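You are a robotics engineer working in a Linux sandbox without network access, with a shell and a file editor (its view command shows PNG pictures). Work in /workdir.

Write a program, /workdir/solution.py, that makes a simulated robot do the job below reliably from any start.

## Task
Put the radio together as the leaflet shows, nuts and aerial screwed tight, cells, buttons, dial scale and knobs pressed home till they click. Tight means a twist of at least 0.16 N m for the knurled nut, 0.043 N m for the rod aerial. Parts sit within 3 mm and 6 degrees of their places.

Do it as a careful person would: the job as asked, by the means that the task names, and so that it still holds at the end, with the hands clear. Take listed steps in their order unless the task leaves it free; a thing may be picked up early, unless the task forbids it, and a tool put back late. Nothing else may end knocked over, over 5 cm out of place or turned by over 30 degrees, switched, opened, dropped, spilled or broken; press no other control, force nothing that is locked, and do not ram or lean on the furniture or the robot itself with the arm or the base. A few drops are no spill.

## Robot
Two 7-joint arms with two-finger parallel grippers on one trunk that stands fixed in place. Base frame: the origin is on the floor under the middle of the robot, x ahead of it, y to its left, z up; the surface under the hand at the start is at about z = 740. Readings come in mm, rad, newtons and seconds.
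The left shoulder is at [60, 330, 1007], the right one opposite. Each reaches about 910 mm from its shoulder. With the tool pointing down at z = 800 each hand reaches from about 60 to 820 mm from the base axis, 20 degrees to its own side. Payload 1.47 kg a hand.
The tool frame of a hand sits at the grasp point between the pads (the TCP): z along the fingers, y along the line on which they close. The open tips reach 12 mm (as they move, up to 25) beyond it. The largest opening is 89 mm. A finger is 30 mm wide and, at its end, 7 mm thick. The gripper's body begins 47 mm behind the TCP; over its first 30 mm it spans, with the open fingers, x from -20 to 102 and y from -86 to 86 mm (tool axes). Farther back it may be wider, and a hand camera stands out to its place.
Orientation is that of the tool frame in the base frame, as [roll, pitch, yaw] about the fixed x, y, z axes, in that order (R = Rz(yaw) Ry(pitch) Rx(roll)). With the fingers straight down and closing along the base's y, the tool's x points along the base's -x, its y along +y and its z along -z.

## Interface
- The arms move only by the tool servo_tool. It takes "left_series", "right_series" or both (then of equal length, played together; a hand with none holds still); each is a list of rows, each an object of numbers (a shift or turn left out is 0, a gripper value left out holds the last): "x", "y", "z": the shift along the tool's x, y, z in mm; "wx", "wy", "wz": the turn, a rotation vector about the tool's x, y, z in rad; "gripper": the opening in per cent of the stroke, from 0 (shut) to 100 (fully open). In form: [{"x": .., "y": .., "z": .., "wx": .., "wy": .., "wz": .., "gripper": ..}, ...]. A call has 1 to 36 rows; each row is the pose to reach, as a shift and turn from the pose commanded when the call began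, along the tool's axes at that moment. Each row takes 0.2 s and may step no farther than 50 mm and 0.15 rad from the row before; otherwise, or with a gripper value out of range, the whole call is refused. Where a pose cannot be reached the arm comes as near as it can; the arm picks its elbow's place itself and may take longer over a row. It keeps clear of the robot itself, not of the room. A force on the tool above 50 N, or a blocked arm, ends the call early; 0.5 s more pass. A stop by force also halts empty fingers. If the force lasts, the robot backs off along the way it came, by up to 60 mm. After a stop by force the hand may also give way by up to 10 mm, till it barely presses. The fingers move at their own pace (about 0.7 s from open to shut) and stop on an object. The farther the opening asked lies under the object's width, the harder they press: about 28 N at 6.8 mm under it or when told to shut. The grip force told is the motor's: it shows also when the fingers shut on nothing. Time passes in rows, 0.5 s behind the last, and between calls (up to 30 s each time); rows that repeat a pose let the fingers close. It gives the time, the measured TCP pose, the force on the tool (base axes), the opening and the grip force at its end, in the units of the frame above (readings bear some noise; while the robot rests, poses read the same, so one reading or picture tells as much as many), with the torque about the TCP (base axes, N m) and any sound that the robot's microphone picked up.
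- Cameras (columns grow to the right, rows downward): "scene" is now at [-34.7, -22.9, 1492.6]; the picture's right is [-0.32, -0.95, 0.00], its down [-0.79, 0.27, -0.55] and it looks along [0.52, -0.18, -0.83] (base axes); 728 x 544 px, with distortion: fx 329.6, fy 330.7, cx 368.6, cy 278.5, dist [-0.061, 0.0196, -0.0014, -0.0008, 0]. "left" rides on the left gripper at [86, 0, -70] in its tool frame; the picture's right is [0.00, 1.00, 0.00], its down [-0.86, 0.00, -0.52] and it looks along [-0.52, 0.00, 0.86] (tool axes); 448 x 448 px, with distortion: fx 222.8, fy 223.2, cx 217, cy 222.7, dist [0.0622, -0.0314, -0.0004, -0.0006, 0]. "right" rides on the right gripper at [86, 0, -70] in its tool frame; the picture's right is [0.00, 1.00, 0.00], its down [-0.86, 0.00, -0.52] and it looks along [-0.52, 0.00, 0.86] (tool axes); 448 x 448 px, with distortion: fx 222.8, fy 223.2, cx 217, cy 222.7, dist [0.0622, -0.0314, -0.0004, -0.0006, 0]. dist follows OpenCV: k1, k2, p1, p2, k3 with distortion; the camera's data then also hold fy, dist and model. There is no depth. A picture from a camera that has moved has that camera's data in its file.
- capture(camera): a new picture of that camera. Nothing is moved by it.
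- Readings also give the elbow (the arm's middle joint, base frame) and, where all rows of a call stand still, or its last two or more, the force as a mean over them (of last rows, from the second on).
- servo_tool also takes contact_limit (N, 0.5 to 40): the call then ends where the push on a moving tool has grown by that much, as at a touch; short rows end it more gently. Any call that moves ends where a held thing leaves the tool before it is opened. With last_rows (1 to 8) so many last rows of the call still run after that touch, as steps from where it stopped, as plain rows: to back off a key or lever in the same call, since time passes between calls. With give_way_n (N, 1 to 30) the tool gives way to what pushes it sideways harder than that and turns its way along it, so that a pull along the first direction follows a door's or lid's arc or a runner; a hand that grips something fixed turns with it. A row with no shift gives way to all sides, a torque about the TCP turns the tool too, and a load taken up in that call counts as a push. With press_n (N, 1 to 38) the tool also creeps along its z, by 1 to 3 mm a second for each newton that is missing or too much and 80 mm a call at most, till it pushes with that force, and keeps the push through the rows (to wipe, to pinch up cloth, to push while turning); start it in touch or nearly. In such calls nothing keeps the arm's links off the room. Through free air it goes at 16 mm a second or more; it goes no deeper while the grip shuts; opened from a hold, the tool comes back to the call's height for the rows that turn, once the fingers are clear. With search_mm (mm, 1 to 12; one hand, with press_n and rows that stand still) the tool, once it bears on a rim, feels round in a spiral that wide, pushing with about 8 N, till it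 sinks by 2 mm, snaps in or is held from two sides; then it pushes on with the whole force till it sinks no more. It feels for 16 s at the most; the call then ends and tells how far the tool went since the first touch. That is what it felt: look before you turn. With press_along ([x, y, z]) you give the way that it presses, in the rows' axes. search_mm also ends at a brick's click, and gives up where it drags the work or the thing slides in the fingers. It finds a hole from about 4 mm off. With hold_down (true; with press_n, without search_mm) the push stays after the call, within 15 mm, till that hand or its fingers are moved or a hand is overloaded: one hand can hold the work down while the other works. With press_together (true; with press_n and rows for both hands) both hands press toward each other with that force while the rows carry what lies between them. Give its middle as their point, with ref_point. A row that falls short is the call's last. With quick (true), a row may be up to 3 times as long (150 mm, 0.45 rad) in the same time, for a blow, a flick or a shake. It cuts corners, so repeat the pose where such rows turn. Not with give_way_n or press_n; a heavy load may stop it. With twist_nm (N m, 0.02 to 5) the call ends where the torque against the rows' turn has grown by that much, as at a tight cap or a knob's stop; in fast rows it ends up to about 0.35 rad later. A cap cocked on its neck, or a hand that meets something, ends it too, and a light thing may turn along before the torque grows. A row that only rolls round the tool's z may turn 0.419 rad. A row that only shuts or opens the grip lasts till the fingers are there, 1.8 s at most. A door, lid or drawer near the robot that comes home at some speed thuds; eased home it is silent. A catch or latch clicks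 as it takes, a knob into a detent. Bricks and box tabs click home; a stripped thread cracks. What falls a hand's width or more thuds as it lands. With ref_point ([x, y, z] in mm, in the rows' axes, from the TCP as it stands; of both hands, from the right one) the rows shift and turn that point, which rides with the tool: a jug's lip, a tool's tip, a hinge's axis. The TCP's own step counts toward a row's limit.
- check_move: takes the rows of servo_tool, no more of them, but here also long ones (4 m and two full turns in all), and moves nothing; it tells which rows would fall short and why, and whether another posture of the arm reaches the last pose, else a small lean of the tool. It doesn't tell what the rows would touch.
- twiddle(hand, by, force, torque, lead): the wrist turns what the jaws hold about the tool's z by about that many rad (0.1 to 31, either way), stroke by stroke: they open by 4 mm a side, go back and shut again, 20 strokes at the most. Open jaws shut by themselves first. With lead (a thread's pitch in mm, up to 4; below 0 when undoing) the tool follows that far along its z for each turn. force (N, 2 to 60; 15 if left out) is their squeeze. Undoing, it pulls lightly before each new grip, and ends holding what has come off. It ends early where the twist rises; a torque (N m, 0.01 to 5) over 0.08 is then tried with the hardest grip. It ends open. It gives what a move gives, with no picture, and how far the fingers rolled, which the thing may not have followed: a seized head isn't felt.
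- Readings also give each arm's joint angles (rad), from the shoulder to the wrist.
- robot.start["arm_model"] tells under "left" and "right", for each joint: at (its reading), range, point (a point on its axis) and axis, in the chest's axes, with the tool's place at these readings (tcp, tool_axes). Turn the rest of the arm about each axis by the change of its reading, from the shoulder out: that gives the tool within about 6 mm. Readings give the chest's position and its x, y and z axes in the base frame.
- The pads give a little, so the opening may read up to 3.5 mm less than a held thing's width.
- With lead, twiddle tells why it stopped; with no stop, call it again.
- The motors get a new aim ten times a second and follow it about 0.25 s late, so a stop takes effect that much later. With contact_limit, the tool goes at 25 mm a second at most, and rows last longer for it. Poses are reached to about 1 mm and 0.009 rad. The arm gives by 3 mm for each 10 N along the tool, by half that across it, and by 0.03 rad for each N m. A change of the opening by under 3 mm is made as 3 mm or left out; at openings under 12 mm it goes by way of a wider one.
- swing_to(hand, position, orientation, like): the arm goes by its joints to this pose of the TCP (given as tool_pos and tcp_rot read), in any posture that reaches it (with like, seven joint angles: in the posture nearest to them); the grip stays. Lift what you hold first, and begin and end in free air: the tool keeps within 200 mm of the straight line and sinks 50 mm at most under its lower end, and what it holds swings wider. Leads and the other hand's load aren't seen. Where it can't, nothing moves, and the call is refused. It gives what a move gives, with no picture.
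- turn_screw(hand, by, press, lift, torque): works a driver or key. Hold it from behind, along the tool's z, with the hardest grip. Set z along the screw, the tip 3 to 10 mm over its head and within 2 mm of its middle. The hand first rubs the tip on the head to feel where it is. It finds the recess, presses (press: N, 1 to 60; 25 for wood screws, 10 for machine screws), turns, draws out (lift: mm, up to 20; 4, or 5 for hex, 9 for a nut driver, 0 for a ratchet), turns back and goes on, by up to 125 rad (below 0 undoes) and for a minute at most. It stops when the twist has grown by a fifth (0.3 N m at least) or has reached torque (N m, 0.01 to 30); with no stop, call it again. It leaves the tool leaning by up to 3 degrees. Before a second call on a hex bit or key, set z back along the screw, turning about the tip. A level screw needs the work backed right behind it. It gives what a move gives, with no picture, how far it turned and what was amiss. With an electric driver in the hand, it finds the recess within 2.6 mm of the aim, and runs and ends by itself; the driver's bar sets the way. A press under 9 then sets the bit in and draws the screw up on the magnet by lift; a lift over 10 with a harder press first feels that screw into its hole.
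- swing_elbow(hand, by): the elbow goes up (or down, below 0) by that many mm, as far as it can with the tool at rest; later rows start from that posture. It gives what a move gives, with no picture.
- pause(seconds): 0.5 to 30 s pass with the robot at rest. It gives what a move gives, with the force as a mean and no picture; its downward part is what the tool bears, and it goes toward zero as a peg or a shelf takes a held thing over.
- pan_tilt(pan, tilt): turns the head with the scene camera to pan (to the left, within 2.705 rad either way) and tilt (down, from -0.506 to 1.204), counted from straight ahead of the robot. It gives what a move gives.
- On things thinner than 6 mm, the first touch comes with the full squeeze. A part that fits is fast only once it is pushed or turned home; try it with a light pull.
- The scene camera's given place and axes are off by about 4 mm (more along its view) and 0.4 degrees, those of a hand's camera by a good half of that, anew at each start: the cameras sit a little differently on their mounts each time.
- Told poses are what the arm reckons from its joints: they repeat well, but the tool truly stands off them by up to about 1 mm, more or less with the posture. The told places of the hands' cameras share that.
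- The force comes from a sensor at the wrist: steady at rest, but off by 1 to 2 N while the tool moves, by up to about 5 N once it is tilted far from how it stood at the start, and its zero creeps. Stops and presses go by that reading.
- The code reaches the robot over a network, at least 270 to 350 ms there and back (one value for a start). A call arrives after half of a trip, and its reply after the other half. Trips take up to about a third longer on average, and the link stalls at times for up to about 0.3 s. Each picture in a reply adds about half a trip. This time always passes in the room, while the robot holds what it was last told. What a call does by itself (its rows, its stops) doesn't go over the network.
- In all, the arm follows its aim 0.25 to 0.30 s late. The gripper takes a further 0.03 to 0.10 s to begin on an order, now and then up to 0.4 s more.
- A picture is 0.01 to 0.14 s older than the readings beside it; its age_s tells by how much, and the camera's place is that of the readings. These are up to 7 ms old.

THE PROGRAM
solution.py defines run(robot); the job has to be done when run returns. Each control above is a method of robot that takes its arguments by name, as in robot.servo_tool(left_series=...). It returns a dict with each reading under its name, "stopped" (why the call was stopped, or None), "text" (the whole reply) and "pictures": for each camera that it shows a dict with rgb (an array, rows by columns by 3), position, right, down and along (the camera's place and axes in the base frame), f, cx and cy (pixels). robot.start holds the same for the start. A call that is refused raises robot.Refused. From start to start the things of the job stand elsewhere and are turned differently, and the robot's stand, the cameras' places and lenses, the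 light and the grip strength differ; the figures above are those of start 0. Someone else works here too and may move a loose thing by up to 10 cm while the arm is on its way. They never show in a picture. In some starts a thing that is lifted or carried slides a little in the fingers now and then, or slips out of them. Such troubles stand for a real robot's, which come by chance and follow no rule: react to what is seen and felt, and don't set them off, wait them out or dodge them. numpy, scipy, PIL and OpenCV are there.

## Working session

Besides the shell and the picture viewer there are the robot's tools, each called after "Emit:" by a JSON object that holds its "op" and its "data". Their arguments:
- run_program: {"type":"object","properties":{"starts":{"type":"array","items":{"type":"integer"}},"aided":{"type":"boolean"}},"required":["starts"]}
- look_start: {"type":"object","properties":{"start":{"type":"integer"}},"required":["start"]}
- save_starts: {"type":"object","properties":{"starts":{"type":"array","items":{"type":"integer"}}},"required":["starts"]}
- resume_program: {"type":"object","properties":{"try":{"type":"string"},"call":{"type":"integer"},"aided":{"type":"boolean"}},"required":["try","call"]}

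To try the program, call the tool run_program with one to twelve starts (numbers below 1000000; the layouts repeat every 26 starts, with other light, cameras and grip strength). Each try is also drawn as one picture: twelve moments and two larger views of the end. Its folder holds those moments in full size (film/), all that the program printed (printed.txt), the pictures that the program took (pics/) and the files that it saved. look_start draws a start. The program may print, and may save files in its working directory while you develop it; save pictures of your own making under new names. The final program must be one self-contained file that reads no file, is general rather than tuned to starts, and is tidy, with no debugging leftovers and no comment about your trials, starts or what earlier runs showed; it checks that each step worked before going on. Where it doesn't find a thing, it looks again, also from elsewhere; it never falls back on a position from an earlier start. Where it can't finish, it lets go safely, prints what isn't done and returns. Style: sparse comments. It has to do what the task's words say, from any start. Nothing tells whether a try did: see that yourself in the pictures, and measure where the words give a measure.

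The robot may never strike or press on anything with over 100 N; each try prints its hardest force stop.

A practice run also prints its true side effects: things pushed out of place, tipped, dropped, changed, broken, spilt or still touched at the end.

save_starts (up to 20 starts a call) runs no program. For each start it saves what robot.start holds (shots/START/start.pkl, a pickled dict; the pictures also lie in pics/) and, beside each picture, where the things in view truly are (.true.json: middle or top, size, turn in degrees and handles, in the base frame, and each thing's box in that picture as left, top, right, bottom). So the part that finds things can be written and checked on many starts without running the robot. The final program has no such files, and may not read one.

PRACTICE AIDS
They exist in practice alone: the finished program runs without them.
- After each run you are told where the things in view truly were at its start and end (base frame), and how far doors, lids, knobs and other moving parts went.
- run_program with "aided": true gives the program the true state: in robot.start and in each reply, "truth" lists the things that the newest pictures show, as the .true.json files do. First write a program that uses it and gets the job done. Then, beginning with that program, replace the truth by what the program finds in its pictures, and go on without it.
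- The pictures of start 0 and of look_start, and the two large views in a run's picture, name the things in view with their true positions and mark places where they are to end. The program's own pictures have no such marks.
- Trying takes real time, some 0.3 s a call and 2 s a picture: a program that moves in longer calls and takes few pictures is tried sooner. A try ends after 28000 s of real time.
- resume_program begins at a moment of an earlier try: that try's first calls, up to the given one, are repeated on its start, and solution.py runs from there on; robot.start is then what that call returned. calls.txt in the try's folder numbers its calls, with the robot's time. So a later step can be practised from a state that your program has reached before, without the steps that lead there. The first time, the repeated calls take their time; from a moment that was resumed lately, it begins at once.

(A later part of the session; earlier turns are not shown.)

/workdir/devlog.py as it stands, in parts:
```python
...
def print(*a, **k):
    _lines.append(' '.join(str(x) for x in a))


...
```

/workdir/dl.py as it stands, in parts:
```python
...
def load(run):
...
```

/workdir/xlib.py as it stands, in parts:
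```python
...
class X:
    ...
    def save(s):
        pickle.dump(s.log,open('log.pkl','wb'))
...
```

```bash
cd /workdir && cat src/50_vision.py
```

```text
# ---------------------------------------------------------------- seeing

RANDOM = np.random.default_rng(0)
OPPONENTS = np.float32([[0.4, 1, 0], [0.45, -1, -1], [0.15, 0, 1]])


class Thing:
    def __init__(self, kind, T=None, shape=None):
        self.kind, self.shape, self.pose = kind, shape or shape_of(kind), T
        self.mounted, self.quality = False, 0.0

    @property
    def middle(self):
        return apply(self.pose, self.shape.middle)


def lowest(thing):
    return apply(thing.pose, thing.shape.corners)[:, 2].min()


def likelihood(colours, material):
    """Density of log colours under a material, which shade darkens and highlights wash out."""
    mean, spread = np.array(COLOURS[material][:3], np.float32), np.array(COLOURS[material][3:], np.float32)
    hue = mean[1:] - NEUTRAL
    along = unit(hue) if np.linalg.norm(hue) > 0.1 else np.array([1, 0])
    axes = np.array([[1, 0, 0], [0, *along], [0, -along[1], along[0]]]).T / spread
    distance = np.square((colours - mean) @ axes.astype(np.float32)) @ np.ones(3, np.float32)
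    return (1 + distance / 8) ** -5.5 / (15 * spread.prod())


class View:
    """A hand camera's picture, with its edges, its colours and the pixels that are spoken for."""

    def __init__(self, arm, picture):
        self.arm, self.rgb, self.opening = arm, picture['rgb'], round(max(arm.width, 0))
        self.told = pose(picture['position'], rot(rotvec(np.transpose([picture[k] for k in ('right', 'down', 'along')]))))
        arm.eyes.append(apply(inv(arm.tool), picture['position']))
        self.tool = self.told @ inv(pose(np.mean(arm.eyes, 0), MOUNT[:3, :3]))
        self.focal, self.centre = np.float32([picture['f'], picture['fy']]), np.float32([picture['cx'], picture['cy']])
        self.lens = [float(k) for k in picture['dist'][:4]]
        smooth = cv2.GaussianBlur(self.rgb.astype(np.float32), (0, 0), 0.6)
        root = np.sqrt(smooth / 255 + 0.02)
        self.gx, self.gy = cv2.Scharr(root, -1, 1, 0) / 32, cv2.Scharr(root, -1, 0, 1) / 32
        self.fingers = np.zeros(self.rgb.shape[:2], np.uint8)
        self.fingers[384:] = 1
        self.draw(self.fingers, fingers(self.opening).solids, self.tool)
        self.fingers = cv2.dilate(self.fingers, np.ones((7, 7)))
        self.maps = {}
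        self.cover([])
        self.colours = np.log((smooth / self.table_colour(smooth) + 0.06) / 1.06) @ OPPONENTS
        self.background = {m: likelihood(self.colours, m) for m in ('table', 'wood')}

    @property
    def pose(self):
        return self.told @ self.arm.mount

    def table_colour(self, image):
        """The table's colour here: the cast is the camera's own, the exposure changes from picture to picture."""
        colours = np.log(image[:256:4, ::4].reshape(-1, 3) + 1) @ OPPONENTS
        if self.arm.cast is None:
            self.arm.cast = np.median(colours[colours[:, 1] + 0.5 * colours[:, 2] < -0.04], axis=0)
        green = colours[(np.abs(colours - self.arm.cast) < (0.6, 0.05, 0.05)).all(1)]
        brightness = np.percentile(green[:, 0], 60) if len(green) > 200 else self.arm.cast[0]
        return np.exp(np.float32([brightness, *self.arm.cast[1:]]) @ np.linalg.inv(OPPONENTS))

    def pixels(self, local):
        x, y = (local[..., k] / np.maximum(local[..., 2], 5) for k in (0, 1))
        k1, k2, p1, p2 = self.lens
        r2 = np.minimum(x * x + y * y, 2.2)
        scale = 1 + r2 * (k1 + k2 * r2) + 2 * (p1 * y + p2 * x)
        return np.stack([x * scale + p2 * r2, y * scale + p1 * r2], -1) * self.focal + self.centre

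    def project(self, points):
        return self.pixels(apply(inv(self.pose), points))

    def rays(self, pixels):
        flat = (pixels - self.centre) / self.focal
        for _ in range(3):
            flat = flat + (pixels - self.pixels(np.c_[flat, np.ones(len(flat))] * 100)) / self.focal
        return np.c_[flat, np.ones(len(flat))] @ self.pose[:3, :3].T

    def draw(self, image, solids, T):
        to_camera = inv(self.pose) @ T
        for points, _ in solids:
            local = apply(to_camera, points)
            if local[:, 2].max() > 20:
                cv2.fillConvexPoly(image, cv2.convexHull(np.round(self.pixels(local)).astype(np.int32)), 1)

    def cover(self, things, afresh=True):
        """Leaves the fingers, the room and known things out of searches."""
        if afresh:
            height, width = self.fingers.shape
            rays, eye = self.rays(np.mgrid[2:height:4, 2:width:4].reshape(2, -1).T[:, ::-1]), self.pose[:3, 3]
            room = ~on_table(eye + rays * (TABLE - eye[2]) / np.minimum(rays[:, 2:], -0.01), 4)
            self.taken = self.fingers | cv2.resize(room.reshape(height // 4, -1).astype(np.uint8), (width, height))
        mask = np.zeros_like(self.taken)
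        for thing in things:
            if self.shows(thing.middle, thing.shape.radius):
                self.draw(mask, COVERS.get(thing.kind, thing.shape.solids), thing.pose)
        self.taken |= cv2.dilate(mask, np.ones((5, 5)))

    def shows(self, point, radius=0):
        x, y, z = apply(inv(self.pose), point)
        return max(abs(x), abs(y)) < z + 1.4 * radius

    def evidence(self, material):
        """For each pixel, how much more it looks like the material than like what things lie on."""
        if material not in self.maps:
            behind = sum(density for m, density in self.background.items() if m != material)
            ratio = np.log((likelihood(self.colours, material) + 0.03) / (0.3 * behind + 0.12))
            self.maps[material] = np.clip(ratio, -2, 2).astype(np.float32)
        return self.maps[material]

    def lookup(self, image, pixels):
        """Values at pixels, and which of those are free; 0 elsewhere."""
        size = np.array(self.taken.shape[::-1])
        index = np.clip(pixels + 0.5, 0, size - 1).astype(np.int32)
        column, row = index[..., 0], index[..., 1]
        free = (column > 0) & (row > 0) & (column < size[0] - 1) & (self.taken[row, column] == 0)
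        return image[row, column] * free, free

    def score(self, shape, poses, samples):
        """Colour evidence summed over what a shape would cover in each pose, and the pixels that it would cover."""
        to_camera = (inv(self.pose) @ poses).astype(np.float32)
        R, p = to_camera[:, :3, :3].transpose(0, 2, 1), to_camera[:, None, :3, 3]
        local, normal = shape.face[:samples].astype(np.float32) @ R + p, shape.normal[:samples].astype(np.float32) @ R
        area = np.maximum(-np.einsum('ijk,ijk->ij', local, normal), 0) / np.maximum(local[..., 2], 20) ** 3
        area *= self.focal.prod() * shape.area / area.shape[1]
        pixels, total, seen = self.pixels(local), 0, 0
        for k in np.unique(shape.material[:samples]):
            if MATERIALS[k] in COLOURS:
                chosen = shape.material[:samples] == k
                values, free = self.lookup(self.evidence(MATERIALS[k]), pixels[:, chosen])
                total, seen = total + (values * area[:, chosen]).sum(1), seen + (free * area[:, chosen]).sum(1)
        return np.array([total, seen])

    def visible_edges(self, shape, T, others):
        """Indices of the edge samples that nothing hides."""
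        eye = self.pose[:3, 3]
        index = shape.edges_seen(apply(inv(T), eye))
        pixels = self.project(apply(T, shape.edge[index]))
        index = index[(pixels > 3).all(1) & (pixels < (self.rgb.shape[1] - 4, 384)).all(1)]
        sight = apply(T, shape.middle) - eye
        for other, U in [(fingers(self.opening), self.tool)] + [(thing.shape, thing.pose) for thing in others]:
            offset = apply(U, other.middle) - eye
            aside = offset - sight * np.clip(offset @ sight / (sight @ sight), 0, 1)
            if len(index) and np.linalg.norm(aside) < other.radius + shape.radius:
                index = index[~other.hides(apply(inv(U) @ T, shape.edge[index]), apply(inv(U), eye))]
        return index

    def match(self, camera, points, along, window):
        """Normals of projected edge samples, how far along them the picture's edges lie, their strength and length."""
        local = apply(inv(camera), points)
        at = self.pixels(local)
        tangent = (self.pixels(local + 0.01 * along @ camera[:3, :3]) - at) * 100
        normal, steps = unit(tangent)[:, ::-1] * (1, -1), np.arange(-window - 0.5, window + 0.6, 0.5)
        line = (at[:, None] + steps[:, None] * normal[:, None]).astype(np.float32)
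        gx, gy = (cv2.remap(g, line, None, cv2.INTER_CUBIC) for g in (self.gx, self.gy))
        nx, ny = normal.T[:, :, None, None].astype(np.float32)
        across, lengthwise = np.linalg.norm(gx * nx + gy * ny, axis=2), np.linalg.norm(gx * ny - gy * nx, axis=2)
        inner = across[:, 1:-1]
        peaks = (inner >= across[:, :-2]) & (inner > across[:, 2:]) & (inner > 1.5 * lengthwise[:, 1:-1])
        merit = peaks * np.sqrt(inner) * np.exp(-1.1 * (steps[1:-1] / window) ** 2)
        best = merit.argmax(1) + 1
        a, b, c = (across[np.arange(len(best)), best + k] for k in (-1, 0, 1))
        offset = steps[best] + 0.25 * (a - c) / np.minimum(a - 2 * b + c, -1e-9)
        pull = np.c_[normal * self.focal, -(normal * (at - self.centre)).sum(1)] / local[:, 2:] @ camera[:3, :3].T
        return pull, offset, (merit.max(1) > 0) * b * b / (b * b + 0.018 ** 2), np.minimum(np.linalg.norm(tangent, axis=1), 4)


def fit(things, views, others=(), windows=(3, 2, 1.5, 1.2), freedom=(5, 5, 5, 0.3, 0.3, 0.3), calibrate=False, sway=0.3, axes=np.eye(3)):
    """Moves the things so that their edges lie on the pictures' edges, and returns the share of each one's that does.

    The cameras may sway a little from their told places; with calibrate, their common mount is corrected too."""
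    arm, first = views[0].arm, 6 * len(things) + 6
    spread = np.r_[np.tile(freedom, len(things)), np.repeat((4, 0.006) if calibrate else (1e-4, 1e-7), 3),
                   np.tile(np.repeat((sway, sway / 300), 3), len(views))]
    total, edges = np.zeros(len(spread)), {}
    for count, window in enumerate(windows):
        H, g, rows = np.diag(spread ** -2.0), -total / spread ** 2, []
        for (t, thing), (v, view) in itertools.product(enumerate(things), enumerate(views)):
            shape, T = thing.shape, thing.pose
            if count % 2 == 0:
                hiding = [other for other in (*things, *others) if other is not thing]
                edges[t, v] = view.visible_edges(shape, T, hiding) if view.shows(thing.middle, shape.radius) else []
            index = edges[t, v]
            if len(index):
                camera, points = nudged(view.pose, total[first + 6 * v:][:6]), apply(T, shape.edge[index])
                pull, offset, strength, length = view.match(camera, points, shape.along[index] @ T[:3, :3].T * shape.edge_length[index, None], window)
                swing, R = np.cross(points - camera[:3, 3], pull), camera[:3, :3]
                J = np.c_[pull @ axes, np.cross(points - thing.middle, pull) @ axes, -pull @ R, -swing @ R, -pull, -swing]
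                rows.append((t, np.r_[6 * t:6 * t + 6, first - 6:first, first + 6 * v:first + 6 * v + 6], J, offset, strength * length, length))
        step = np.zeros(len(spread))
        for _ in range(4):
            A, b = H.copy(), g.copy()
            for _, columns, J, offset, weight, _ in rows:
                weighted = J.T * (weight / (1 + ((offset - J @ step[columns]) / (0.3 * window)) ** 2))
                A[np.ix_(columns, columns)] += weighted @ J
                b[columns] += weighted @ offset
            step = np.linalg.solve(A, b)
        total += step
        for t, thing in enumerate(things):
            thing.pose = nudged(thing.pose @ pose(thing.shape.middle), (step[6 * t:6 * t + 6].reshape(2, 3) @ axes.T).ravel()) @ pose(-thing.shape.middle)
        arm.mount = arm.mount @ nudged(np.eye(4), step[first - 6:first])
    found, whole = np.zeros(len(things)), np.full(len(things), 10.0)
    for t, columns, J, offset, weight, length in rows:
        found[t] += weight @ np.exp(-0.5 * ((offset - J @ step[columns]) / 0.6) ** 2)
        whole[t] += length.sum()
    return found / whole


def scatter(poses, shape, spread):
    """Random variations of poses, turned about the shape's middle."""
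    steps = RANDOM.normal(size=(len(poses), 6)) * spread
    varied = poses.copy()
    varied[:, :3, :3] = rot(steps[:, 3:]) @ poses[:, :3, :3]
    varied[:, :3, 3] += steps[:, :3] + (poses[:, :3, :3] - varied[:, :3, :3]) @ shape.middle
    return varied


def climb(shape, poses, views, spread, rounds=7, crowd=40, samples=200):
    """Moves each pose to where the pictures' colours suit the shape best."""
    for k in range(rounds):
        tried = scatter(np.repeat(poses, crowd, 0), shape, np.asarray(spread) * 0.72 ** k)
        tried[::crowd] = poses
        merit = sum(view.score(shape, tried, samples)[0] for view in views).reshape(-1, crowd)
        best = tried.reshape(-1, crowd, 4, 4)[np.arange(len(poses))[:, None], np.argsort(-merit, axis=1)[:, :4]]
        poses = best.mean(1)
        poses[:, :3, :3] = rot(rotvec(poses[:, :3, :3]))
        poses[:, :3, 3] += (best[..., :3, :3].mean(1) - poses[:, :3, :3]) @ shape.middle
    return poses


def colour_fit(thing, views):
    """Mean colour evidence over a thing, and the number of pixels that it rests on."""
    total, seen = sum(view.score(thing.shape, thing.pose[None], 600)[:, 0] for view in views)
    return total / (seen + 15), seen


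def spill(thing, views):
    """The share of a thing's surroundings that has its main colours too, as it would have inside something larger."""
    alike, whole = 0, 10
    materials = [MATERIALS[k] for k in np.flatnonzero(np.bincount(thing.shape.material) > 0.2 * len(thing.shape.material))]
    for view in views:
        if view.shows(thing.middle, thing.shape.radius):
            mask = np.zeros_like(view.taken)
            view.draw(mask, thing.shape.solids, thing.pose)
            ring = (cv2.dilate(mask, np.ones((11, 11))) > cv2.dilate(mask, np.ones((5, 5)))) & (view.taken == 0)
            alike += np.any([view.evidence(m)[ring] > 1 for m in materials if m in COLOURS], axis=0).sum()
            whole += ring.sum()
    return alike / whole


def judge(thing, views, edges):
    """How well the pictures bear out a thing's pose, from 0 to about 0.8."""
    colour, seen = colour_fit(thing, views)
    thing.marks = (edges, colour, spill(thing, views))
    return edges * np.clip(colour + 1, 0, 2.2) / 2.2 * seen / (seen + 40) * np.clip(1.1 - 1.5 * spill(thing, views), 0, 1)


def facing(thing, views):
    """Above 0 where the pictures show a two-way part the right way round, below 0 where they show it reversed."""
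    points, normal = TELLS[thing.kind]
    votes = 0
    for view, (sign, T) in itertools.product(views, ((1, thing.pose), (-1, thing.pose @ turn(Z, 180)))):
        squareness = unit(view.pose[:3, 3] - apply(T, points[0])) @ T[:3, :3] @ normal
        if squareness > 0.25 and view.shows(thing.middle, thing.shape.radius):
            redness, free = view.lookup(view.colours[..., 1], view.project(apply(T, points)))
            votes += sign * squareness * np.mean(free * np.clip(redness - 0.38, -0.3, 0.3))
    return votes


def settle(thing, views, others, tilt=0.0):
    """Fits and judges a thing that may lean by about so much, or lies flat on the ground."""
    freedom = (5, 5, 4, tilt, tilt, 0.2) if tilt else (5, 5, 0.1 if thing.kind in FLAT else 1, 1e-3, 1e-3, 0.2)
    if thing.kind in BOARDS:
        freedom = (5, 5, 0.1, 0.03, 1e-3, 0.2)
    windows = (10, 8, 6, 5, 4, 3, 2, 1.2) if thing.shape.radius > 150 else (6, 5, 4, 3, 2, 1.2) if thing.shape.radius > 35 else (4, 3, 2, 1.2)
    thing.quality = judge(thing, views, fit([thing], views, others, windows, freedom, axes=levelled(thing.pose)[:3, :3])[0])
    return thing


def resting_poses(kind, views, ground, inside, count, lean):
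    """Random poses that put the part on the ground under pixels of its colour."""
    shape, material = shape_of(kind), SOLIDS[kind][0][1]
    faces = shape.face[shape.material == MATERIALS.index(material)]
    pixels = [np.argwhere((view.evidence(material) > 0.7) & (view.taken == 0))[:, ::-1] for view in views]
    pixels = [p[RANDOM.integers(len(p), size=min(4 * len(p), 6000))] if len(p) else p for p in pixels]
    rays = np.concatenate([view.rays(p) for view, p in zip(views, pixels)])
    eyes = np.concatenate([np.tile(view.pose[:3, 3], (len(p), 1)) for view, p in zip(views, pixels)])
    n = len(rays)
    if not n:
        return np.zeros((0, 4, 4))
    rests = np.array([T[:3, :3] for T in RESTS.get(kind, [np.eye(4)])])
    leaning = RANDOM.normal(size=(n, 3)) * (lean, lean, 0) * (RANDOM.random((n, 1)) < 0.5)
    R = rot(leaning) @ rot(RANDOM.uniform(*HEADINGS.get(kind, (-180, 180)), (n, 1)) * DEG * Z) @ rests[RANDOM.integers(len(rests), size=n)]
    spot = np.einsum('nij,nj->ni', R, faces[RANDOM.integers(len(faces), size=n)])
    height = spot[:, 2] - (R[:, 2] @ shape.corners[::len(shape.corners) // 150 + 1].T).min(1)
    at = eyes
    for base in (TABLE, None):
        at = eyes + rays * ((height + (base or ground(at)) - eyes[:, 2]) / np.minimum(rays[:, 2], -0.05))[:, None]
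    agreed = sum(view.lookup(view.evidence(material), view.project(at))[0] for view in views)
    poses = np.tile(np.eye(4), (n, 1, 1))
    poses[:, :3, :3], poses[:, :3, 3] = R, at - spot
    return RANDOM.permutation(poses[inside(at - spot) & (agreed > 0.7)])[:count]


def search(kind, views, ground, inside, others, hints=(), count=1500, keep=6, lean=0.0):
    """Candidates for a part with their qualities, best first."""
    shape = shape_of(kind)
    poses = resting_poses(kind, views, ground, inside, count, lean)
    size, upright = shape.radius, kind in FLAT
    chosen = list(hints)
    if len(poses):
        merit = sum(view.score(shape, poses, 60)[0] for view in views)
        middles = poses[:, :3, :3] @ shape.middle + poses[:, :3, 3]
        while len(chosen) < keep + len(hints) and merit.max() > 0:
            best = merit.argmax()
            chosen.append(poses[best])
            near = np.linalg.norm(middles - middles[best], axis=1) < size
            merit[near] *= 0.6
            merit[near & (np.einsum('nij,ij->n', poses[:, :3, :3], poses[best, :3, :3]) > 2.7)] = 0
    if not chosen:
        return []
    tilt = 0 if upright else lean / 2
    poses = climb(shape, np.array(chosen), [v for v in views if any(v.shows(T[:3, 3], size) for T in chosen)],
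                  (size / 6, size / 6, 8 * tilt, tilt, tilt, 0.25), *((11, 30, 500) if upright else (7, 40, 200)))
    found = []
    for T in [*hints, *poses]:
        thing = Thing(kind, T)
        if colour_fit(thing, views)[0] > -0.5 and not any(np.abs(apply(T, shape.corners) - apply(U.pose, shape.corners)).max() < 1.5 for U in found):
            settle(thing, views, others, 0 if upright else tilt + 0.05)
            sunk = ground(apply(thing.pose, shape.corners)) - apply(thing.pose, shape.corners)[:, 2]
            thing.quality *= np.clip(1.1 - sunk.max() / 20, 0, 1) * (sunk.max() > -22)
            found.append(thing)
    return sorted(found, key=lambda thing: -thing.quality)
```

```bash
cd /workdir && cat devlog.py e7.py show.sh ed.py loc.py mf.py ov.py; ls runs | tail -12
```

```text
# ================================================================ development harness
import pickle as _pickle, time as _time, traceback as _tb, base64 as _b64, zlib as _zlib
np.set_printoptions(precision=2, suppress=True, linewidth=200)
_say, _lines = print, []


def print(*a, **k):
    _lines.append(' '.join(str(x) for x in a))


_KNOWN = ('clock', 'left_', 'right_', 'chest ', 'head pan')


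class _Log:
    def __init__(s, robot, start, n):
        s._r, s.start, s.Refused, s.log, s.n, s.last = robot, start, robot.Refused, [], n, dict(robot.start)

    def __getattr__(s, name):
        def call(**k):
            t = _time.time(); s.n += 1
            try:
                r = getattr(s._r, name)(**k)
            except s.Refused as e:
                s.log.append((name, k, 'refused: ' + str(e), 0, s.n)); print(f'    [{s.n}] {name} REFUSED {e}'); raise
            q = {a: b for a, b in r.items() if a != 'pictures'}
            things = [(th.kind, th.pose, th.mounted) for th in JOB.world.things] if name == 'capture' and JOB else None
            q['pictures'] = {c: {**{a: (cv2.imencode('.png', b)[1] if a == 'rgb' else b) for a, b in p.items()}, 'things': things, 'mount': getattr(JOB, c).mount if JOB and c != 'scene' else None} for c, p in r.get('pictures', {}).items()}
            s.log.append((name, k, q, _time.time() - t, s.n))
            if name == 'capture':
                print(f'    [{s.n}] capture', k['camera'])
            else:
                s.last.update(q)
                side = k.get('hand') or ('left' if 'left_series' in k else 'right')
                rows = k.get(side + '_series', [])
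                extra = ' | '.join(l for l in r['text'].split('\n') if not l.startswith(_KNOWN) and 'joints allow' not in l)
                opts = {a: b for a, b in k.items() if a not in ('left_series', 'right_series', 'hand', 'position', 'orientation', 'like', 'press_along')}
                print(f'    [{s.n}] {r["clock"]} {name[:5]} {side[0]} {len(rows) or ""}', opts or '', f'g{rows[0]["gripper"] * .888:.0f}' if rows and 'gripper' in rows[0] else '',
                      r[side + '_tool_pos'], 'F', r[side + '_force'], 'w', r[side + '_gripper_width'], extra)
            return r
        return call


def _state(job):
    things = job.world.things
    return dict(n=LOG.n, things=[(t.kind, t.pose, t.mounted, t.quality) for t in things], steps=[s.thing and things.index(s.thing) for s in job.steps],
                hands={h.side: dict(mount=h.mount, cast=h.cast, eyes=h.eyes[-40:], aim=h.aim, grip=h.grip, held_width=h.held_width, held=h.held and things.index(h.held)) for h in (job.left, job.right)},
                last={a: b for a, b in LOG.last.items() if a not in ('pictures', 'truth')})


JOB, STATES, _init, _do, _place, _run = None, {}, Job.__init__, Job.do, Job.place, run


def _new_init(self, robot):
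    global JOB
    _init(self, robot); JOB = self


class _Stop(BaseException):
    pass


def _new_do(self, step):
    k = self.steps.index(step)
    STATES[str(k)] = _state(self)
    if k >= UNTIL:
        raise _Stop
    print(f'=== {k} {step.kind} at call {LOG.n}')
    return _do(self, step)


def _new_place(self, step):
    STATES[f'{self.steps.index(step)}h'] = _state(self)
    return _place(self, step)


RECORDS, _look, _locate, _load, _radio = [], Hand.look, Job.locate, Job.sight_load, Job.sight_radio


def _new_look(self, target=None):
    view = _look(self, target); view.n = LOG.n
    return view


def _record(how, thing, views):
    RECORDS.append((how, JOB.world.things.index(thing), [v.n for v in views], [(t.kind, t.pose, t.mounted) for t in JOB.world.things]))


def _new_locate(self, thing, views, *a, **k):
    r = _locate(self, thing, views, *a, **k)
    if r: _record('locate', thing, views)
    return r


def _new_load(self, hand, view):
    r = _load(self, hand, view); _record('load', hand.held, [view])
    return r


def _new_radio(self, step, views):
    r = _radio(self, step, views); _record('radio', self.world.first(step.base), views)
    return r


Hand.look, Job.locate, Job.sight_load, Job.sight_radio = _new_look, _new_locate, _new_load, _new_radio
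Job.__init__, Job.do, Job.place = _new_init, _new_do, _new_place


def run(robot):
    global LOG
    t = _time.time(); c = _time.process_time()
    saved = RESUME and _pickle.loads(_zlib.decompress(_b64.b64decode(RESUME)))
    LOG = _Log(robot, {**saved['start'], **saved['last']} if saved else robot.start, saved['n'] if saved else 0)
    try:
        if saved:
            LOG.last = dict(LOG.start); LOG.start = saved['start']
            job = Job(LOG); things = job.world.things
            for th, (_, T, m, q) in zip(things, saved['things']):
                th.pose, th.mounted, th.quality = T, m, q
            if job.world.first('cabinet').mounted: job.world.close_up() if job.world.first('cabinet').pose is not None and not job.world.first('panel').mounted else setattr(job.world.first('chassis'), 'shape', shape_of('case'))
            for s, k in zip(job.steps, saved['steps']):
                s.thing = None if k is None else things[k]
            for h in (job.left, job.right):
                h.__dict__.update(saved['hands'][h.side]); h.held = None if h.held is None else things[h.held]; h.read(saved['last'])
            if 'experiment' in globals():
                experiment(job)
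            else:
                for step in job.steps[saved['step']:]:
                    job.do(step)
        else:
            _run(LOG)
    except _Stop:
        pass
    except Exception:
        print('\n'.join(l for l in _tb.format_exc().split('\n')[-14:] if '^^' not in l)); _say(_tb.format_exc()[-120:])
    finally:
        open('dev.txt', 'w').write('\n'.join(_lines) + '\n')
        _say('real', round(_time.time() - t), 'cpu', round(_time.process_time() - c), 'calls', LOG.n, 'in calls', round(sum(l[3] for l in LOG.log)))
        _pickle.dump(({a: b for a, b in LOG.start.items() if a != 'pictures'}, LOG.log), open('log.pkl', 'wb'))
        _pickle.dump(RECORDS, open('records.pkl', 'wb'))
        _pickle.dump(({a: b for a, b in LOG.start.items() if a != 'pictures'}, STATES), open('states.pkl', 'wb'))
def experiment(job):
    h = job.right; step = job.steps[12]; thing = step.thing; base = job.world.first('panel')
    def tq(r): return np.array(r['right_wrist_torque'])
    h.open_to(34)
    T = h.aim.copy(); T[2, 3] = 875.3
    h.touch(T, 4)
    r = h.servo([h.aim] * 4, 0); print('  shut', tq(r), h.squeeze)
    r = h.servo([h.aim] * 3, press_n=14); print('  press', tq(r), h.force, h.tool[:3, 3])
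    for k in range(22):
        r = h.servo([h.aim @ turn(Z, 2.0)] * 3, press_n=14); print('  ', k, tq(r)[2], round(heading(h.tool[:3, 0]), 2), h.force, h.tool[:3, 3], 'crack' in r['text'])
        if 'crack' in r['text']: break
    r = h.servo([h.aim] * 3, 34); print('  open', tq(r))
    h.glide(shifted(h.aim, 40 * Z))
#!/bin/bash
# show.sh run [from-pattern] : compact view of dev.txt (ALL=1 shows plain moves too)
f=$(ls -d runs/$1* | head -1)/dev.txt
if [ -n "$2" ]; then sed -n "/$2/,${3:+/$3/}${3:-\$}p" $f 2>/dev/null || sed -n "/$2/,/$3/p" $f; else cat $f; fi | grep -v '\] capture\|^STEP' | 
 sed -e "s/contact_limit/cl/; s/[{}',]//g; s/  */ /g; s/stopped in row \([0-9]*\) ([a-z]* hand): the force on the tool changed by as much as was asked.*got/TOUCH \1/; s/; the commanded pose is now//; s/\[ /[/g; s/ \]/]/g" |
 if [ -n "$ALL" ]; then cat; else grep -v '^ \[[0-9]*\] .* w [-0-9.]* $'; fi | cut -c1-${W:-220}
import os
def sub(f,a,b,n=1):
    f=f if os.path.exists(f) else [g for g in ('src/'+x for x in os.listdir('src')) if g[4:].startswith(f)][0]
    s=open(f).read(); assert s.count(a)>=1,(f,a); assert n==0 or s.count(a)==1,('many',f,a); open(f,'w').write(s.replace(a,b))
"""loc.py run kind n,n,.. [size]: redo a locate offline and draw it"""
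from dz import *
ims=[]
for spec in sys.argv[2:]:
    kind,ns=spec.split(':'); ns=tuple(map(int,ns.split(',')))
    w,arms,vs=replay(sys.argv[1],ns); c=[t for t in w.besides() if t.kind.startswith(kind) and not t.mounted] or [t for t in w.besides() if t.kind.startswith(kind)]
    t=min(c,key=lambda t:np.linalg.norm(t.middle-vs[-1].tool[:3,3])); T=t.pose
    for v in vs: v.cover(w.besides(t))
    ok=w.find(t,vs,around(t.middle,40+t.shape.radius),GOOD,.7); print(kind,ok,round(t.quality,2),t.middle,step_between(T,t.pose)*[1,1,1,1e3,1e3,1e3])
    ims+=[label(overlay(v,[t],440,others=w.besides(t),pad=12),v.n) for v in vs]
sheet(ims)
"""parametric refinement of a part's model from recorded fits"""
from dz import *
def groups(runs,kind,hows=('locate','load'),most=40):
    out=[]
    for run in runs:
        for path in sorted(glob.glob(f'runs/{run}*')):
            name=path[5:]; recs=[r for r in pickle.load(open(path+'/records.pkl','rb')) if r[3][r[1]][0]==kind and r[0] in hows]
            if not recs: continue
            ns=sorted({n for r in recs for n in r[2]}); w,arms,vs=replay(name,tuple(ns)); V={v.n:v for v in vs}
            for how,k,n,things in recs:
                ths=[Thing(a,T) for a,T,m in things]; t=ths[k]
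                if all(x in V for x in n): out.append((how,t,[V[x] for x in n],[o for o in ths if o is not t and o.pose is not None],name))
    return out[::max(1,len(out)//most)]
def refine(G,build,params,rounds=(3,2,1.5,1.5,1.2),prior=1.5,show=True):
    names=list(params); p=np.array([params[k] for k in names],float); p0=p.copy()
    corners=lambda p:np.concatenate([s for s,_ in build(**dict(zip(names,p)))])
    for window in rounds:
        solids=build(**dict(zip(names,p))); size=np.ptp(corners(p),axis=0).max(); shape=Shape(solids,max(1.2,size/60))
        D=np.stack([(corners(p+.01*e)-corners(p))/.01 for e in np.eye(len(p))],-1)
        De=D[shape.edge_ends[:,0]]*(1-shape.edge_share[:,None,None])+D[shape.edge_ends[:,1]]*shape.edge_share[:,None,None]
        A=np.eye(len(p))/prior**2; b=-(p-p0)/prior**2; Q=[]
        for how,t,views,others,_ in G:
            t.shape=shape; flat=how!='load' and abs(abs(t.pose[2,:3]).max()-1)<1e-5
            free=np.array((3,3,.3,1e-3,1e-3,.1) if flat else (1,1,1,.03,.03,.03))
            Q.append(fit([t],views,others,(window+1,window),free,sway=.2)[0])
            if Q[-1]<.3: continue
            m=len(p)+6+3*len(views); H=np.diag(np.r_[np.zeros(len(p)),free**-2.,np.full(3*len(views),.25**-2)]); g=np.zeros(m)
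            for k,v in enumerate(views):
                i=v.visible_edges(shape,t.pose,others)
                if not len(i): continue
                pts=apply(t.pose,shape.edge[i]); pull,off,st,ln=v.match(v.pose,pts,shape.along[i]@t.pose[:3,:3].T*shape.edge_length[i,None],window)
                J=np.zeros((len(i),m)); J[:,:len(p)]=np.einsum('ni,nip->np',pull@t.pose[:3,:3],De[i]); J[:,len(p):len(p)+6]=np.c_[pull,np.cross(pts-t.middle,pull)]; J[:,len(p)+6+3*k:][:,:3]=-pull
                wt=st*ln/(1+(off/(.4*window))**2); H+=(J.T*wt)@J; g+=(J.T*wt)@off
            n=len(p); K=H[:n,n:]@np.linalg.inv(H[n:,n:]); A+=H[:n,:n]-K@H[n:,:n]; b+=g[:n]-K@g[n:]
        p=p+np.linalg.solve(A,b)
        if show: print(window,np.mean(Q).round(3),dict(zip(names,p.round(2).tolist())))
    print('sd',np.sqrt(np.diag(np.linalg.inv(A))))
def draw(G,n=10,size=350,out='tmp/a.png'):
    sheet([label(overlay(v,[t],size,others=o,pad=8),f'{name[:3]} {v.n}') for how,t,vs,o,name in G for v in vs][:n],out)
"""ov.py run n[:kinds] ... : overlays of the believed poses (as of the next capture if +) on logged pictures"""
from dz import *
run=sys.argv[1]; ims=[]; size=int(sys.argv[2])
for a in sys.argv[3:]:
    n,*k=a.split(':'); w,arms,vs=replay(run,(int(n),)); v=vs[0]; kinds=k[0].split(',') if k else []
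    ths=[t for t in w.besides() if any(t.kind.startswith(x) for x in kinds) and v.shows(t.middle,t.shape.radius)]
    ims.append(label(overlay(v,ths,size if ths else size/448,others=[t for t in w.besides() if t not in ths],whole=not ths,pad=14),n))
sheet(ims)
012_start0
013_start0
014_start0
015_start0
016_start0
017_start0
018_start0
019_start0
020_start0
021_start0
022_start0
023_start0
```

```bash
cd /workdir && ALL=1 ./show.sh 023 '=== 16' | head -40; cat dz.py dl.py; ls runs/023_start0 tmp shots | head -120
```

```text
=== 16 dial scale at call 635
 [636] 1372.9 servo r 1 g86 [580.5 -290.8 886.1] F [1.2 0.5 0.0] w 86.1 
 [637] 1374.3 servo r 2 [580.6 -291.0 930.2] F [0.9 0.2 -0.4] w 86.1 
 [638] 1376.7 swing r [455.6 -41.9 929.8] F [1.4 0.7 0.0] w 86.1 
 [639] 1378.9 servo r 3 [454.7 -40.2 848.9] F [1.0 0.6 -0.2] w 86.1 
 [641] 1381.0 servo r 3 [529.8 -40.6 823.8] F [1.0 0.7 -0.2] w 86.1 
 locate dial scale True 0.68 [529.8 -41.69 758.73] moved [-4.92 -1.09 0.87] tilt 0.0
 [643] 1383.9 servo r 1 g86 [530.1 -41.7 805.4] F [1.2 0.6 -0.4] w 86.1 
 [644] 1386.0 servo r 6 cl: 5 [530.2 -41.7 777.3] F [1.3 0.8 -0.3] w 86.1 
 [645] 1388.0 servo r 2 g0 [532.4 -40.7 784.0] F [0.7 0.3 9.9] w 0.0 
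 [646] 1390.1 servo r 1 g86 [532.4 -40.4 784.2] F [1.4 0.7 0.0] w 85.6 
 [647] 1391.2 servo r 1 [526.9 -43.1 797.9] F [1.1 0.9 -0.6] w 85.6 
 File "solution.py" line 1493 in fit_part
 self.take(step)
 File "solution.py" line 1444 in take
 if self.grasp(thing lambda near: hand.best_hold(self.offers(step thing.pose seatings) near)):
 File "solution.py" line 1333 in grasp
 hand.close_on(thing hold)
 File "solution.py" line 1054 in close_on
 raise Trouble(fthe fingers found self.width mm not the thing.kind)
<run_path>.Trouble: the fingers found 0.0 mm not the dial scale

"""dev: load the sources and logs"""
import time,json,sys,glob,pickle
for _f in sorted(glob.glob('src/*.py')): exec(compile(open(_f).read(),_f,'exec'))
import dl
from PIL import Image
np.set_printoptions(precision=2,suppress=True,linewidth=200)
class FakeRobot:
    class Refused(Exception): pass
    def __init__(s,start): s.start=start
def views_of(run,sel=None):
    start,log,pics=dl.load(run); r=FakeRobot(start); arms={s:Arm(r,s) for s in ('left','right')}; vs=[]
    for p in pics[:sel]:
        if p['side']=='scene': continue
        a=arms[p['side']]; a.read(p['state']); v=View(a,p); v.n=p['n']; vs.append(v)
    return arms,vs
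NAMES={'radio chassis':'chassis','transformer':'transformer','square speaker':'speaker','amplifier board':'amplifier','tuner board':'tuner','ferrite rod':'rod','radio cabinet':'cabinet','control panel':'panel','carrying handle':'handle','radio cell':'cell','knurled nut':'nut','red band button':'red button','yellow band button':'yellow button','blue band button':'blue button'}
def truth(s):
    out=[]
    for c in ('scene','right','left'):
        for t in json.load(open(f'shots/{s%26}/pics/000_{c}.true.json'))['things']:
            k=(NAMES.get(t['name'],t['name']),tuple(t['centre']),t['yaw'],t['tilt'])
            if k not in out: out.append(k)
    return out
def truth_things(s,flat=True):
    out=[]
    for kind,c,yaw,tilt in truth(s):
        if flat and abs(tilt-(90 if kind=='speaker' else 0))>3.5: continue
        th=Thing(kind); R=turn(Z,yaw); th.pose=pose(c)@R@pose(-th.shape.middle); out.append(th)
    return out
def overlay(v,things,s=3,gain=1.2,pad=8,others=(),whole=False,rotate=False):
    u=[v.project(apply(t.pose,t.shape.edge[v.visible_edges(t.shape,t.pose,[o for o in (*things,*others) if o is not t])])) for t in things]
    u=np.concatenate(u) if u else np.zeros((0,2))
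    if whole or not len(u): a,b=np.array([0,0]),np.array([448,400])
    else: a=np.maximum(u.min(0).astype(int)-pad,0); b=np.minimum(u.max(0).astype(int)+pad,448)
    if s>20: s=s/max(b-a)
    im=cv2.resize(v.rgb[a[1]:b[1],a[0]:b[0]],None,fx=s,fy=s,interpolation=cv2.INTER_CUBIC); im=np.clip(im*gain,0,255).astype(np.uint8)
    for q in ((u-a+.5)*s-.5): cv2.circle(im,tuple(np.round(q*16).astype(int).tolist()),int(min(12,4+3*s)),(0,255,255),-1,cv2.LINE_AA,4)
    return im[::-1,::-1] if rotate else im
def sheet(ims,out='tmp/a.png',width=1800):
    x=y=h=0;W=np.zeros((6000,width,3),np.uint8)
    for im in ims:
        im=im[:,:width]
        if x+im.shape[1]>width: x=0;y+=h+2;h=0
        W[y:y+im.shape[0],x:x+im.shape[1]]=im; x+=im.shape[1]+2;h=max(h,im.shape[0])
    Image.fromarray(W[:y+h]).save(out)
def label(im,text):
    im=np.ascontiguousarray(im); cv2.putText(im,str(text),(2,12),0,.42,(255,0,255),1,cv2.LINE_AA); return im
def replay(run,ns):
    """views with the world and mount as they were when each was taken"""
    start,log,pics=dl.load(run); r=FakeRobot(start); w=World(); arms={s:Hand(r,s,w) for s in('left','right')}; vs=[]
    arms['left'].other,arms['right'].other=arms['right'],arms['left']
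    for p in pics:
        a=arms[p['side']]
        if p['n'] in ns or a.cast is None:
            a.read(p['state']); v=View(a,p); v.n=p['n']
            if p['n'] in ns:
                vs.append(v); a.mount=p['mount']
                for t,(k,T,m) in zip(w.things,p['things']): t.pose,t.mounted=T,m
    return w,arms,vs
"""dev: load logs"""
import pickle,glob,cv2,numpy as np
def load(run):
    start,log=pickle.load(open(glob.glob(f'runs/{run}*')[0]+'/log.pkl','rb'))
    last=dict(start); pics=[]
    for n,(name,k,r,t,*m) in enumerate(log):
        n=m[0]-1 if m else n
        if isinstance(r,str): continue
        for c,p in r['pictures'].items():
            p['rgb']=cv2.imdecode(p['rgb'],1); p['side']=c; p['n']=n+1; p['state']=dict(last); pics.append(p)
        last.update({a:b for a,b in r.items() if a!='pictures'})
    return start,log,pics
SURVEYS=sorted(r[5:] for r in glob.glob('runs/009_*')+glob.glob('runs/010_*'))
runs/023_start0:
calls.txt
dev.txt
film
film.png
log.pkl
pics
printed.txt
records.pkl
solution.py
states.pkl

shots:
0
1
10
11
12
13
14
15
16
17
18
19
2
20
21
22
23
24
25
3
4
5
6
7
8
9

tmp:
a.png
b.png
ba_006_start0.pkl
ba_007_start0.pkl
c.png
ch.pkl
colours.pkl
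l0.png
l1.png
l2.png
o1
o2
q.py
world_0.pkl
world_1.pkl
world_10.pkl
world_16.pkl
world_17.pkl
world_18.pkl
world_19.pkl
world_21.pkl
world_25.pkl
world_6.pkl
world_7.pkl
world_9.pkl
```

View /workdir/start0/pics/000_scene.png

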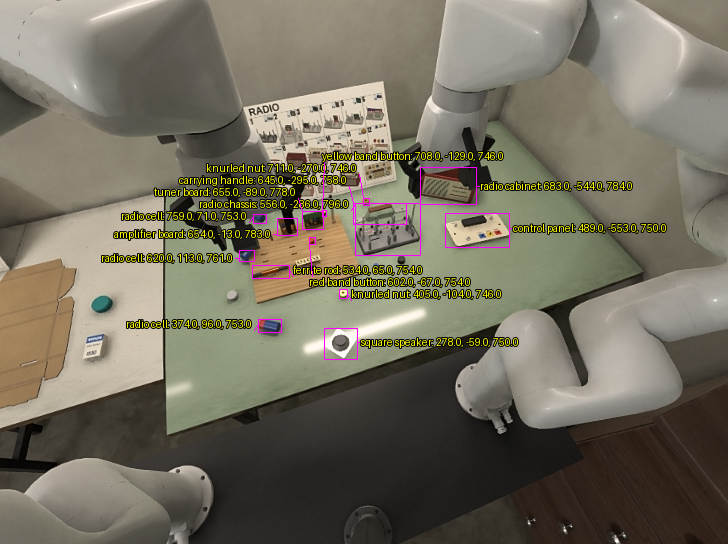

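```bash
cd /workdir && python3 loc.py 023 dial:640,642; grep -h -i -A8 '"dial' shots/*/pics/*.true.json | head -60; python3 - <<'E'
import json,glob
for f in sorted(glob.glob('/workdir/shots/*/pics/*.true.json')):
    for t in json.load(open(f))['things']:
        if any(k in t['name'] for k in ('dial','aerial','knob')): print(f[14:],t)
E
```

```text
dial True 0.68 [529.79 -41.69 758.72] [-4.92 -1.09  0.86  0.   -0.    3.26]
```

View /workdir/tmp/a.png

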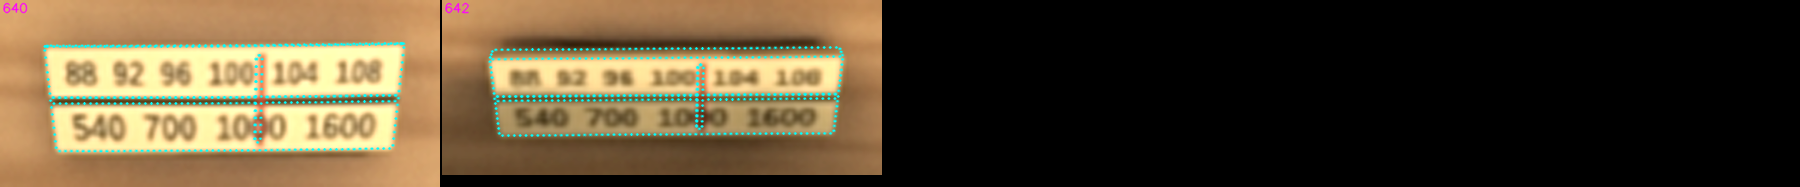

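```bash
cd /workdir && python3 - <<'E'
from PIL import Image
for n in ('l0','l1','l2'): print(n, Image.open(f'tmp/{n}.png').size)
E
cat lf.py | head -40; ls runs/023_start0/pics | tail -20; cat runs/023_start0/printed.txt | tail -5
```

```text
l0 (1764, 1344)
l1 (1764, 1344)
l2 (1764, 1344)
from cam import *
import glob
fs=sorted(glob.glob('runs/005_start0/pics/*_right.png'))[1:]
o=np.array([784.,-404,741]); up=np.array([147,4,262.]);up/=np.linalg.norm(up); lf=np.array([-8.5,421,0]);lf/=np.linalg.norm(lf)
k=0;i=0;T={}
for r,v in enumerate((215,128,45)):
    us=[45,112,178,244,310,376][::(1 if k%2==0 else -1)]; k+=1
    for u in us:
        p=load(fs[i]); i+=1
        im=plane_view(p,o+up*(v+48)+lf*(u+42),-lf,-up,84,96,7)
        T[r,-u]=im
ks=sorted(T)
for r in range(3):
    l=[T[k] for k in ks if k[0]==r]
    W=np.vstack([np.hstack(l[:3]),np.hstack(l[3:])]).astype(float)
    W=np.clip(W/np.percentile(W,97,axis=(0,1)),0,1)**0.85*255
    Image.fromarray(W.astype(np.uint8)).save(f'tmp/l{r}.png')
657_right.json
657_right.png
662_right.json
662_right.png
666_right.json
666_right.png
675_right.json
675_right.png
678_right.json
678_right.png
683_right.json
683_right.png
687_right.json
687_right.png
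699_right.json
699_right.png
704_right.json
704_right.png
706_right.json
706_right.png
 fingers found {self.width} mm, not the {thing.kind}')
<run_path>.Trouble: the fingers found 0.0 mm, not the dial scale

real 212 cpu 14 calls 647 in calls 198
```

View /workdir/tmp/l0.png

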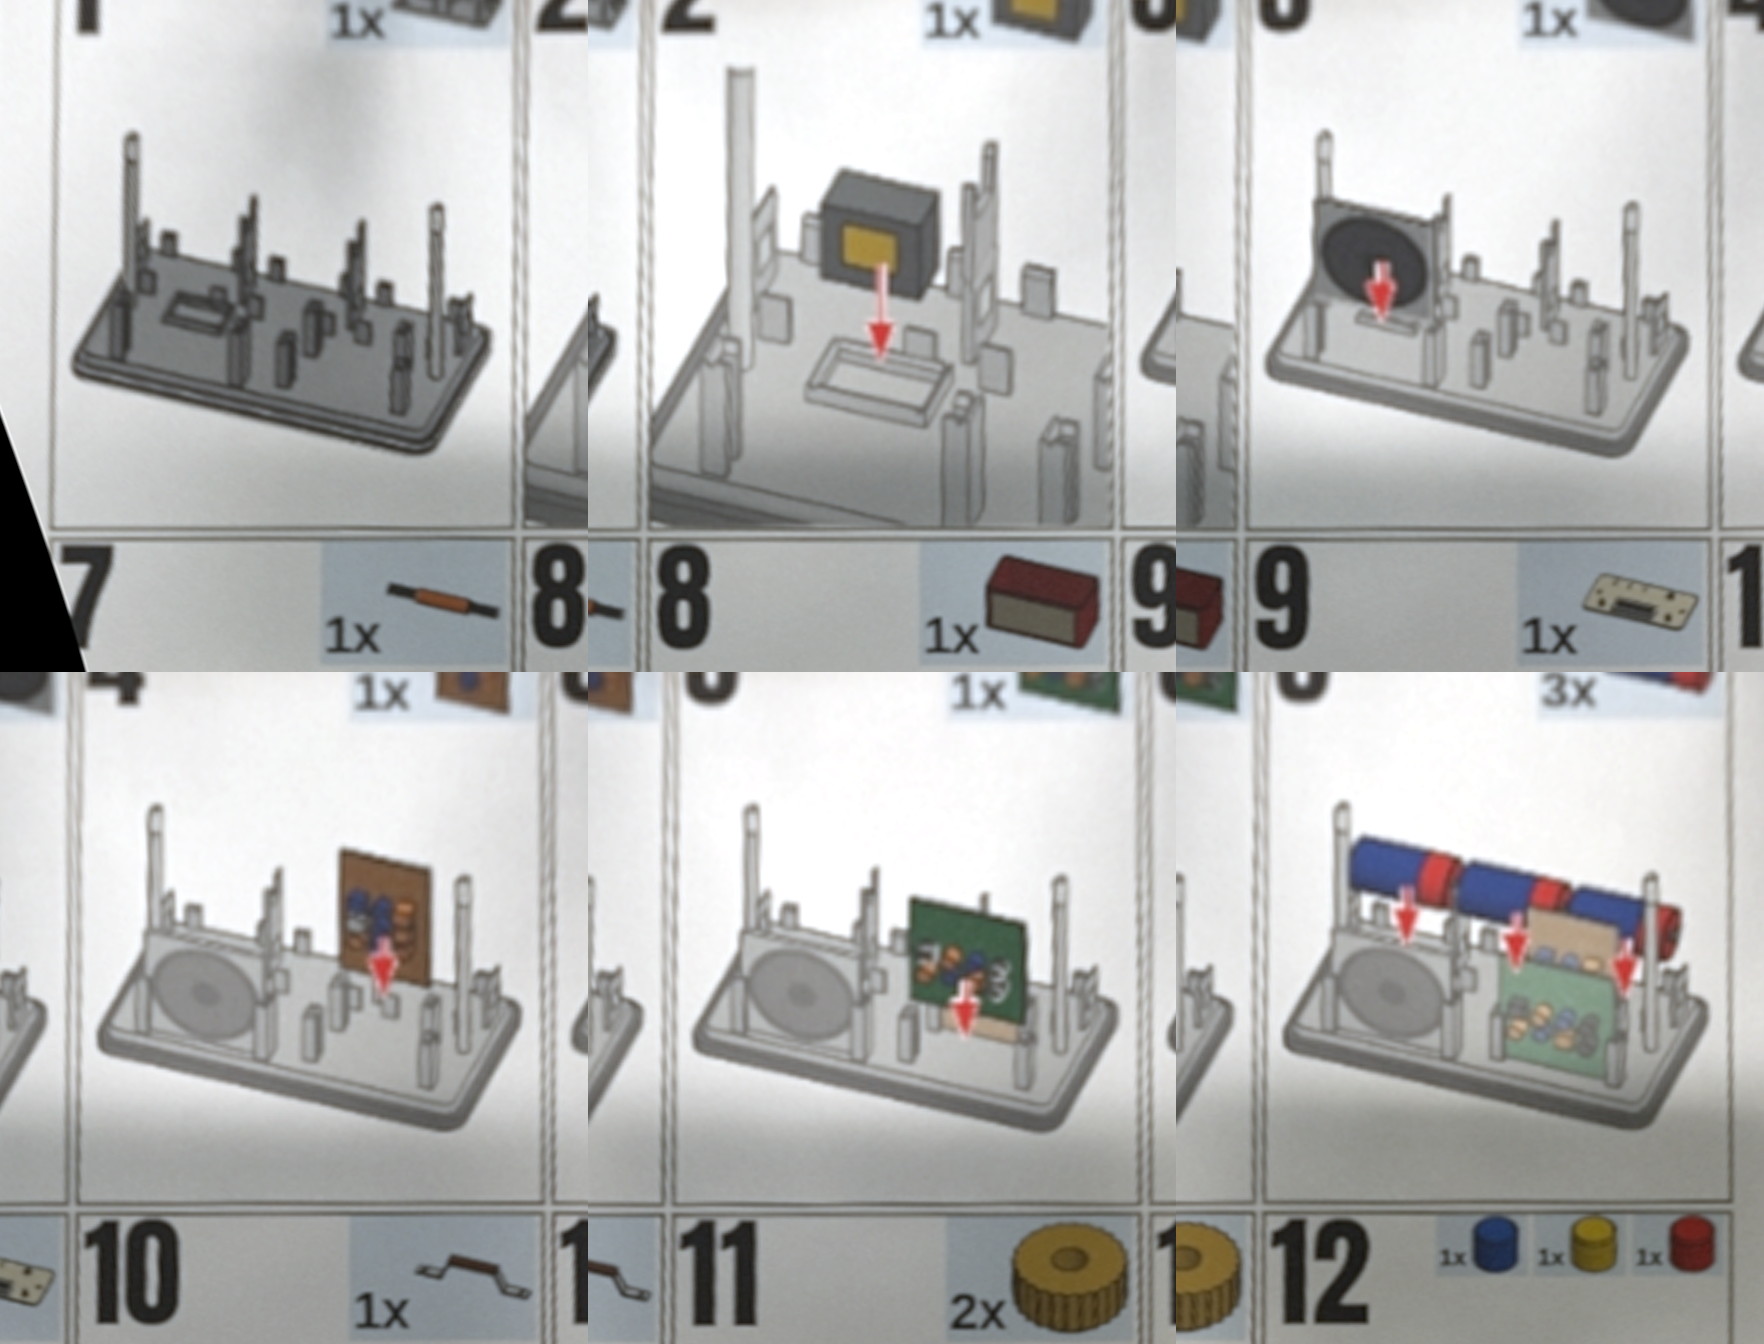

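```bash
cd /workdir && python3 - <<'E'
from PIL import Image
im=Image.open('tmp/l2.png'); im.resize((1320,1005)).save('tmp/b.png')
E
```

```text
(no output)
```

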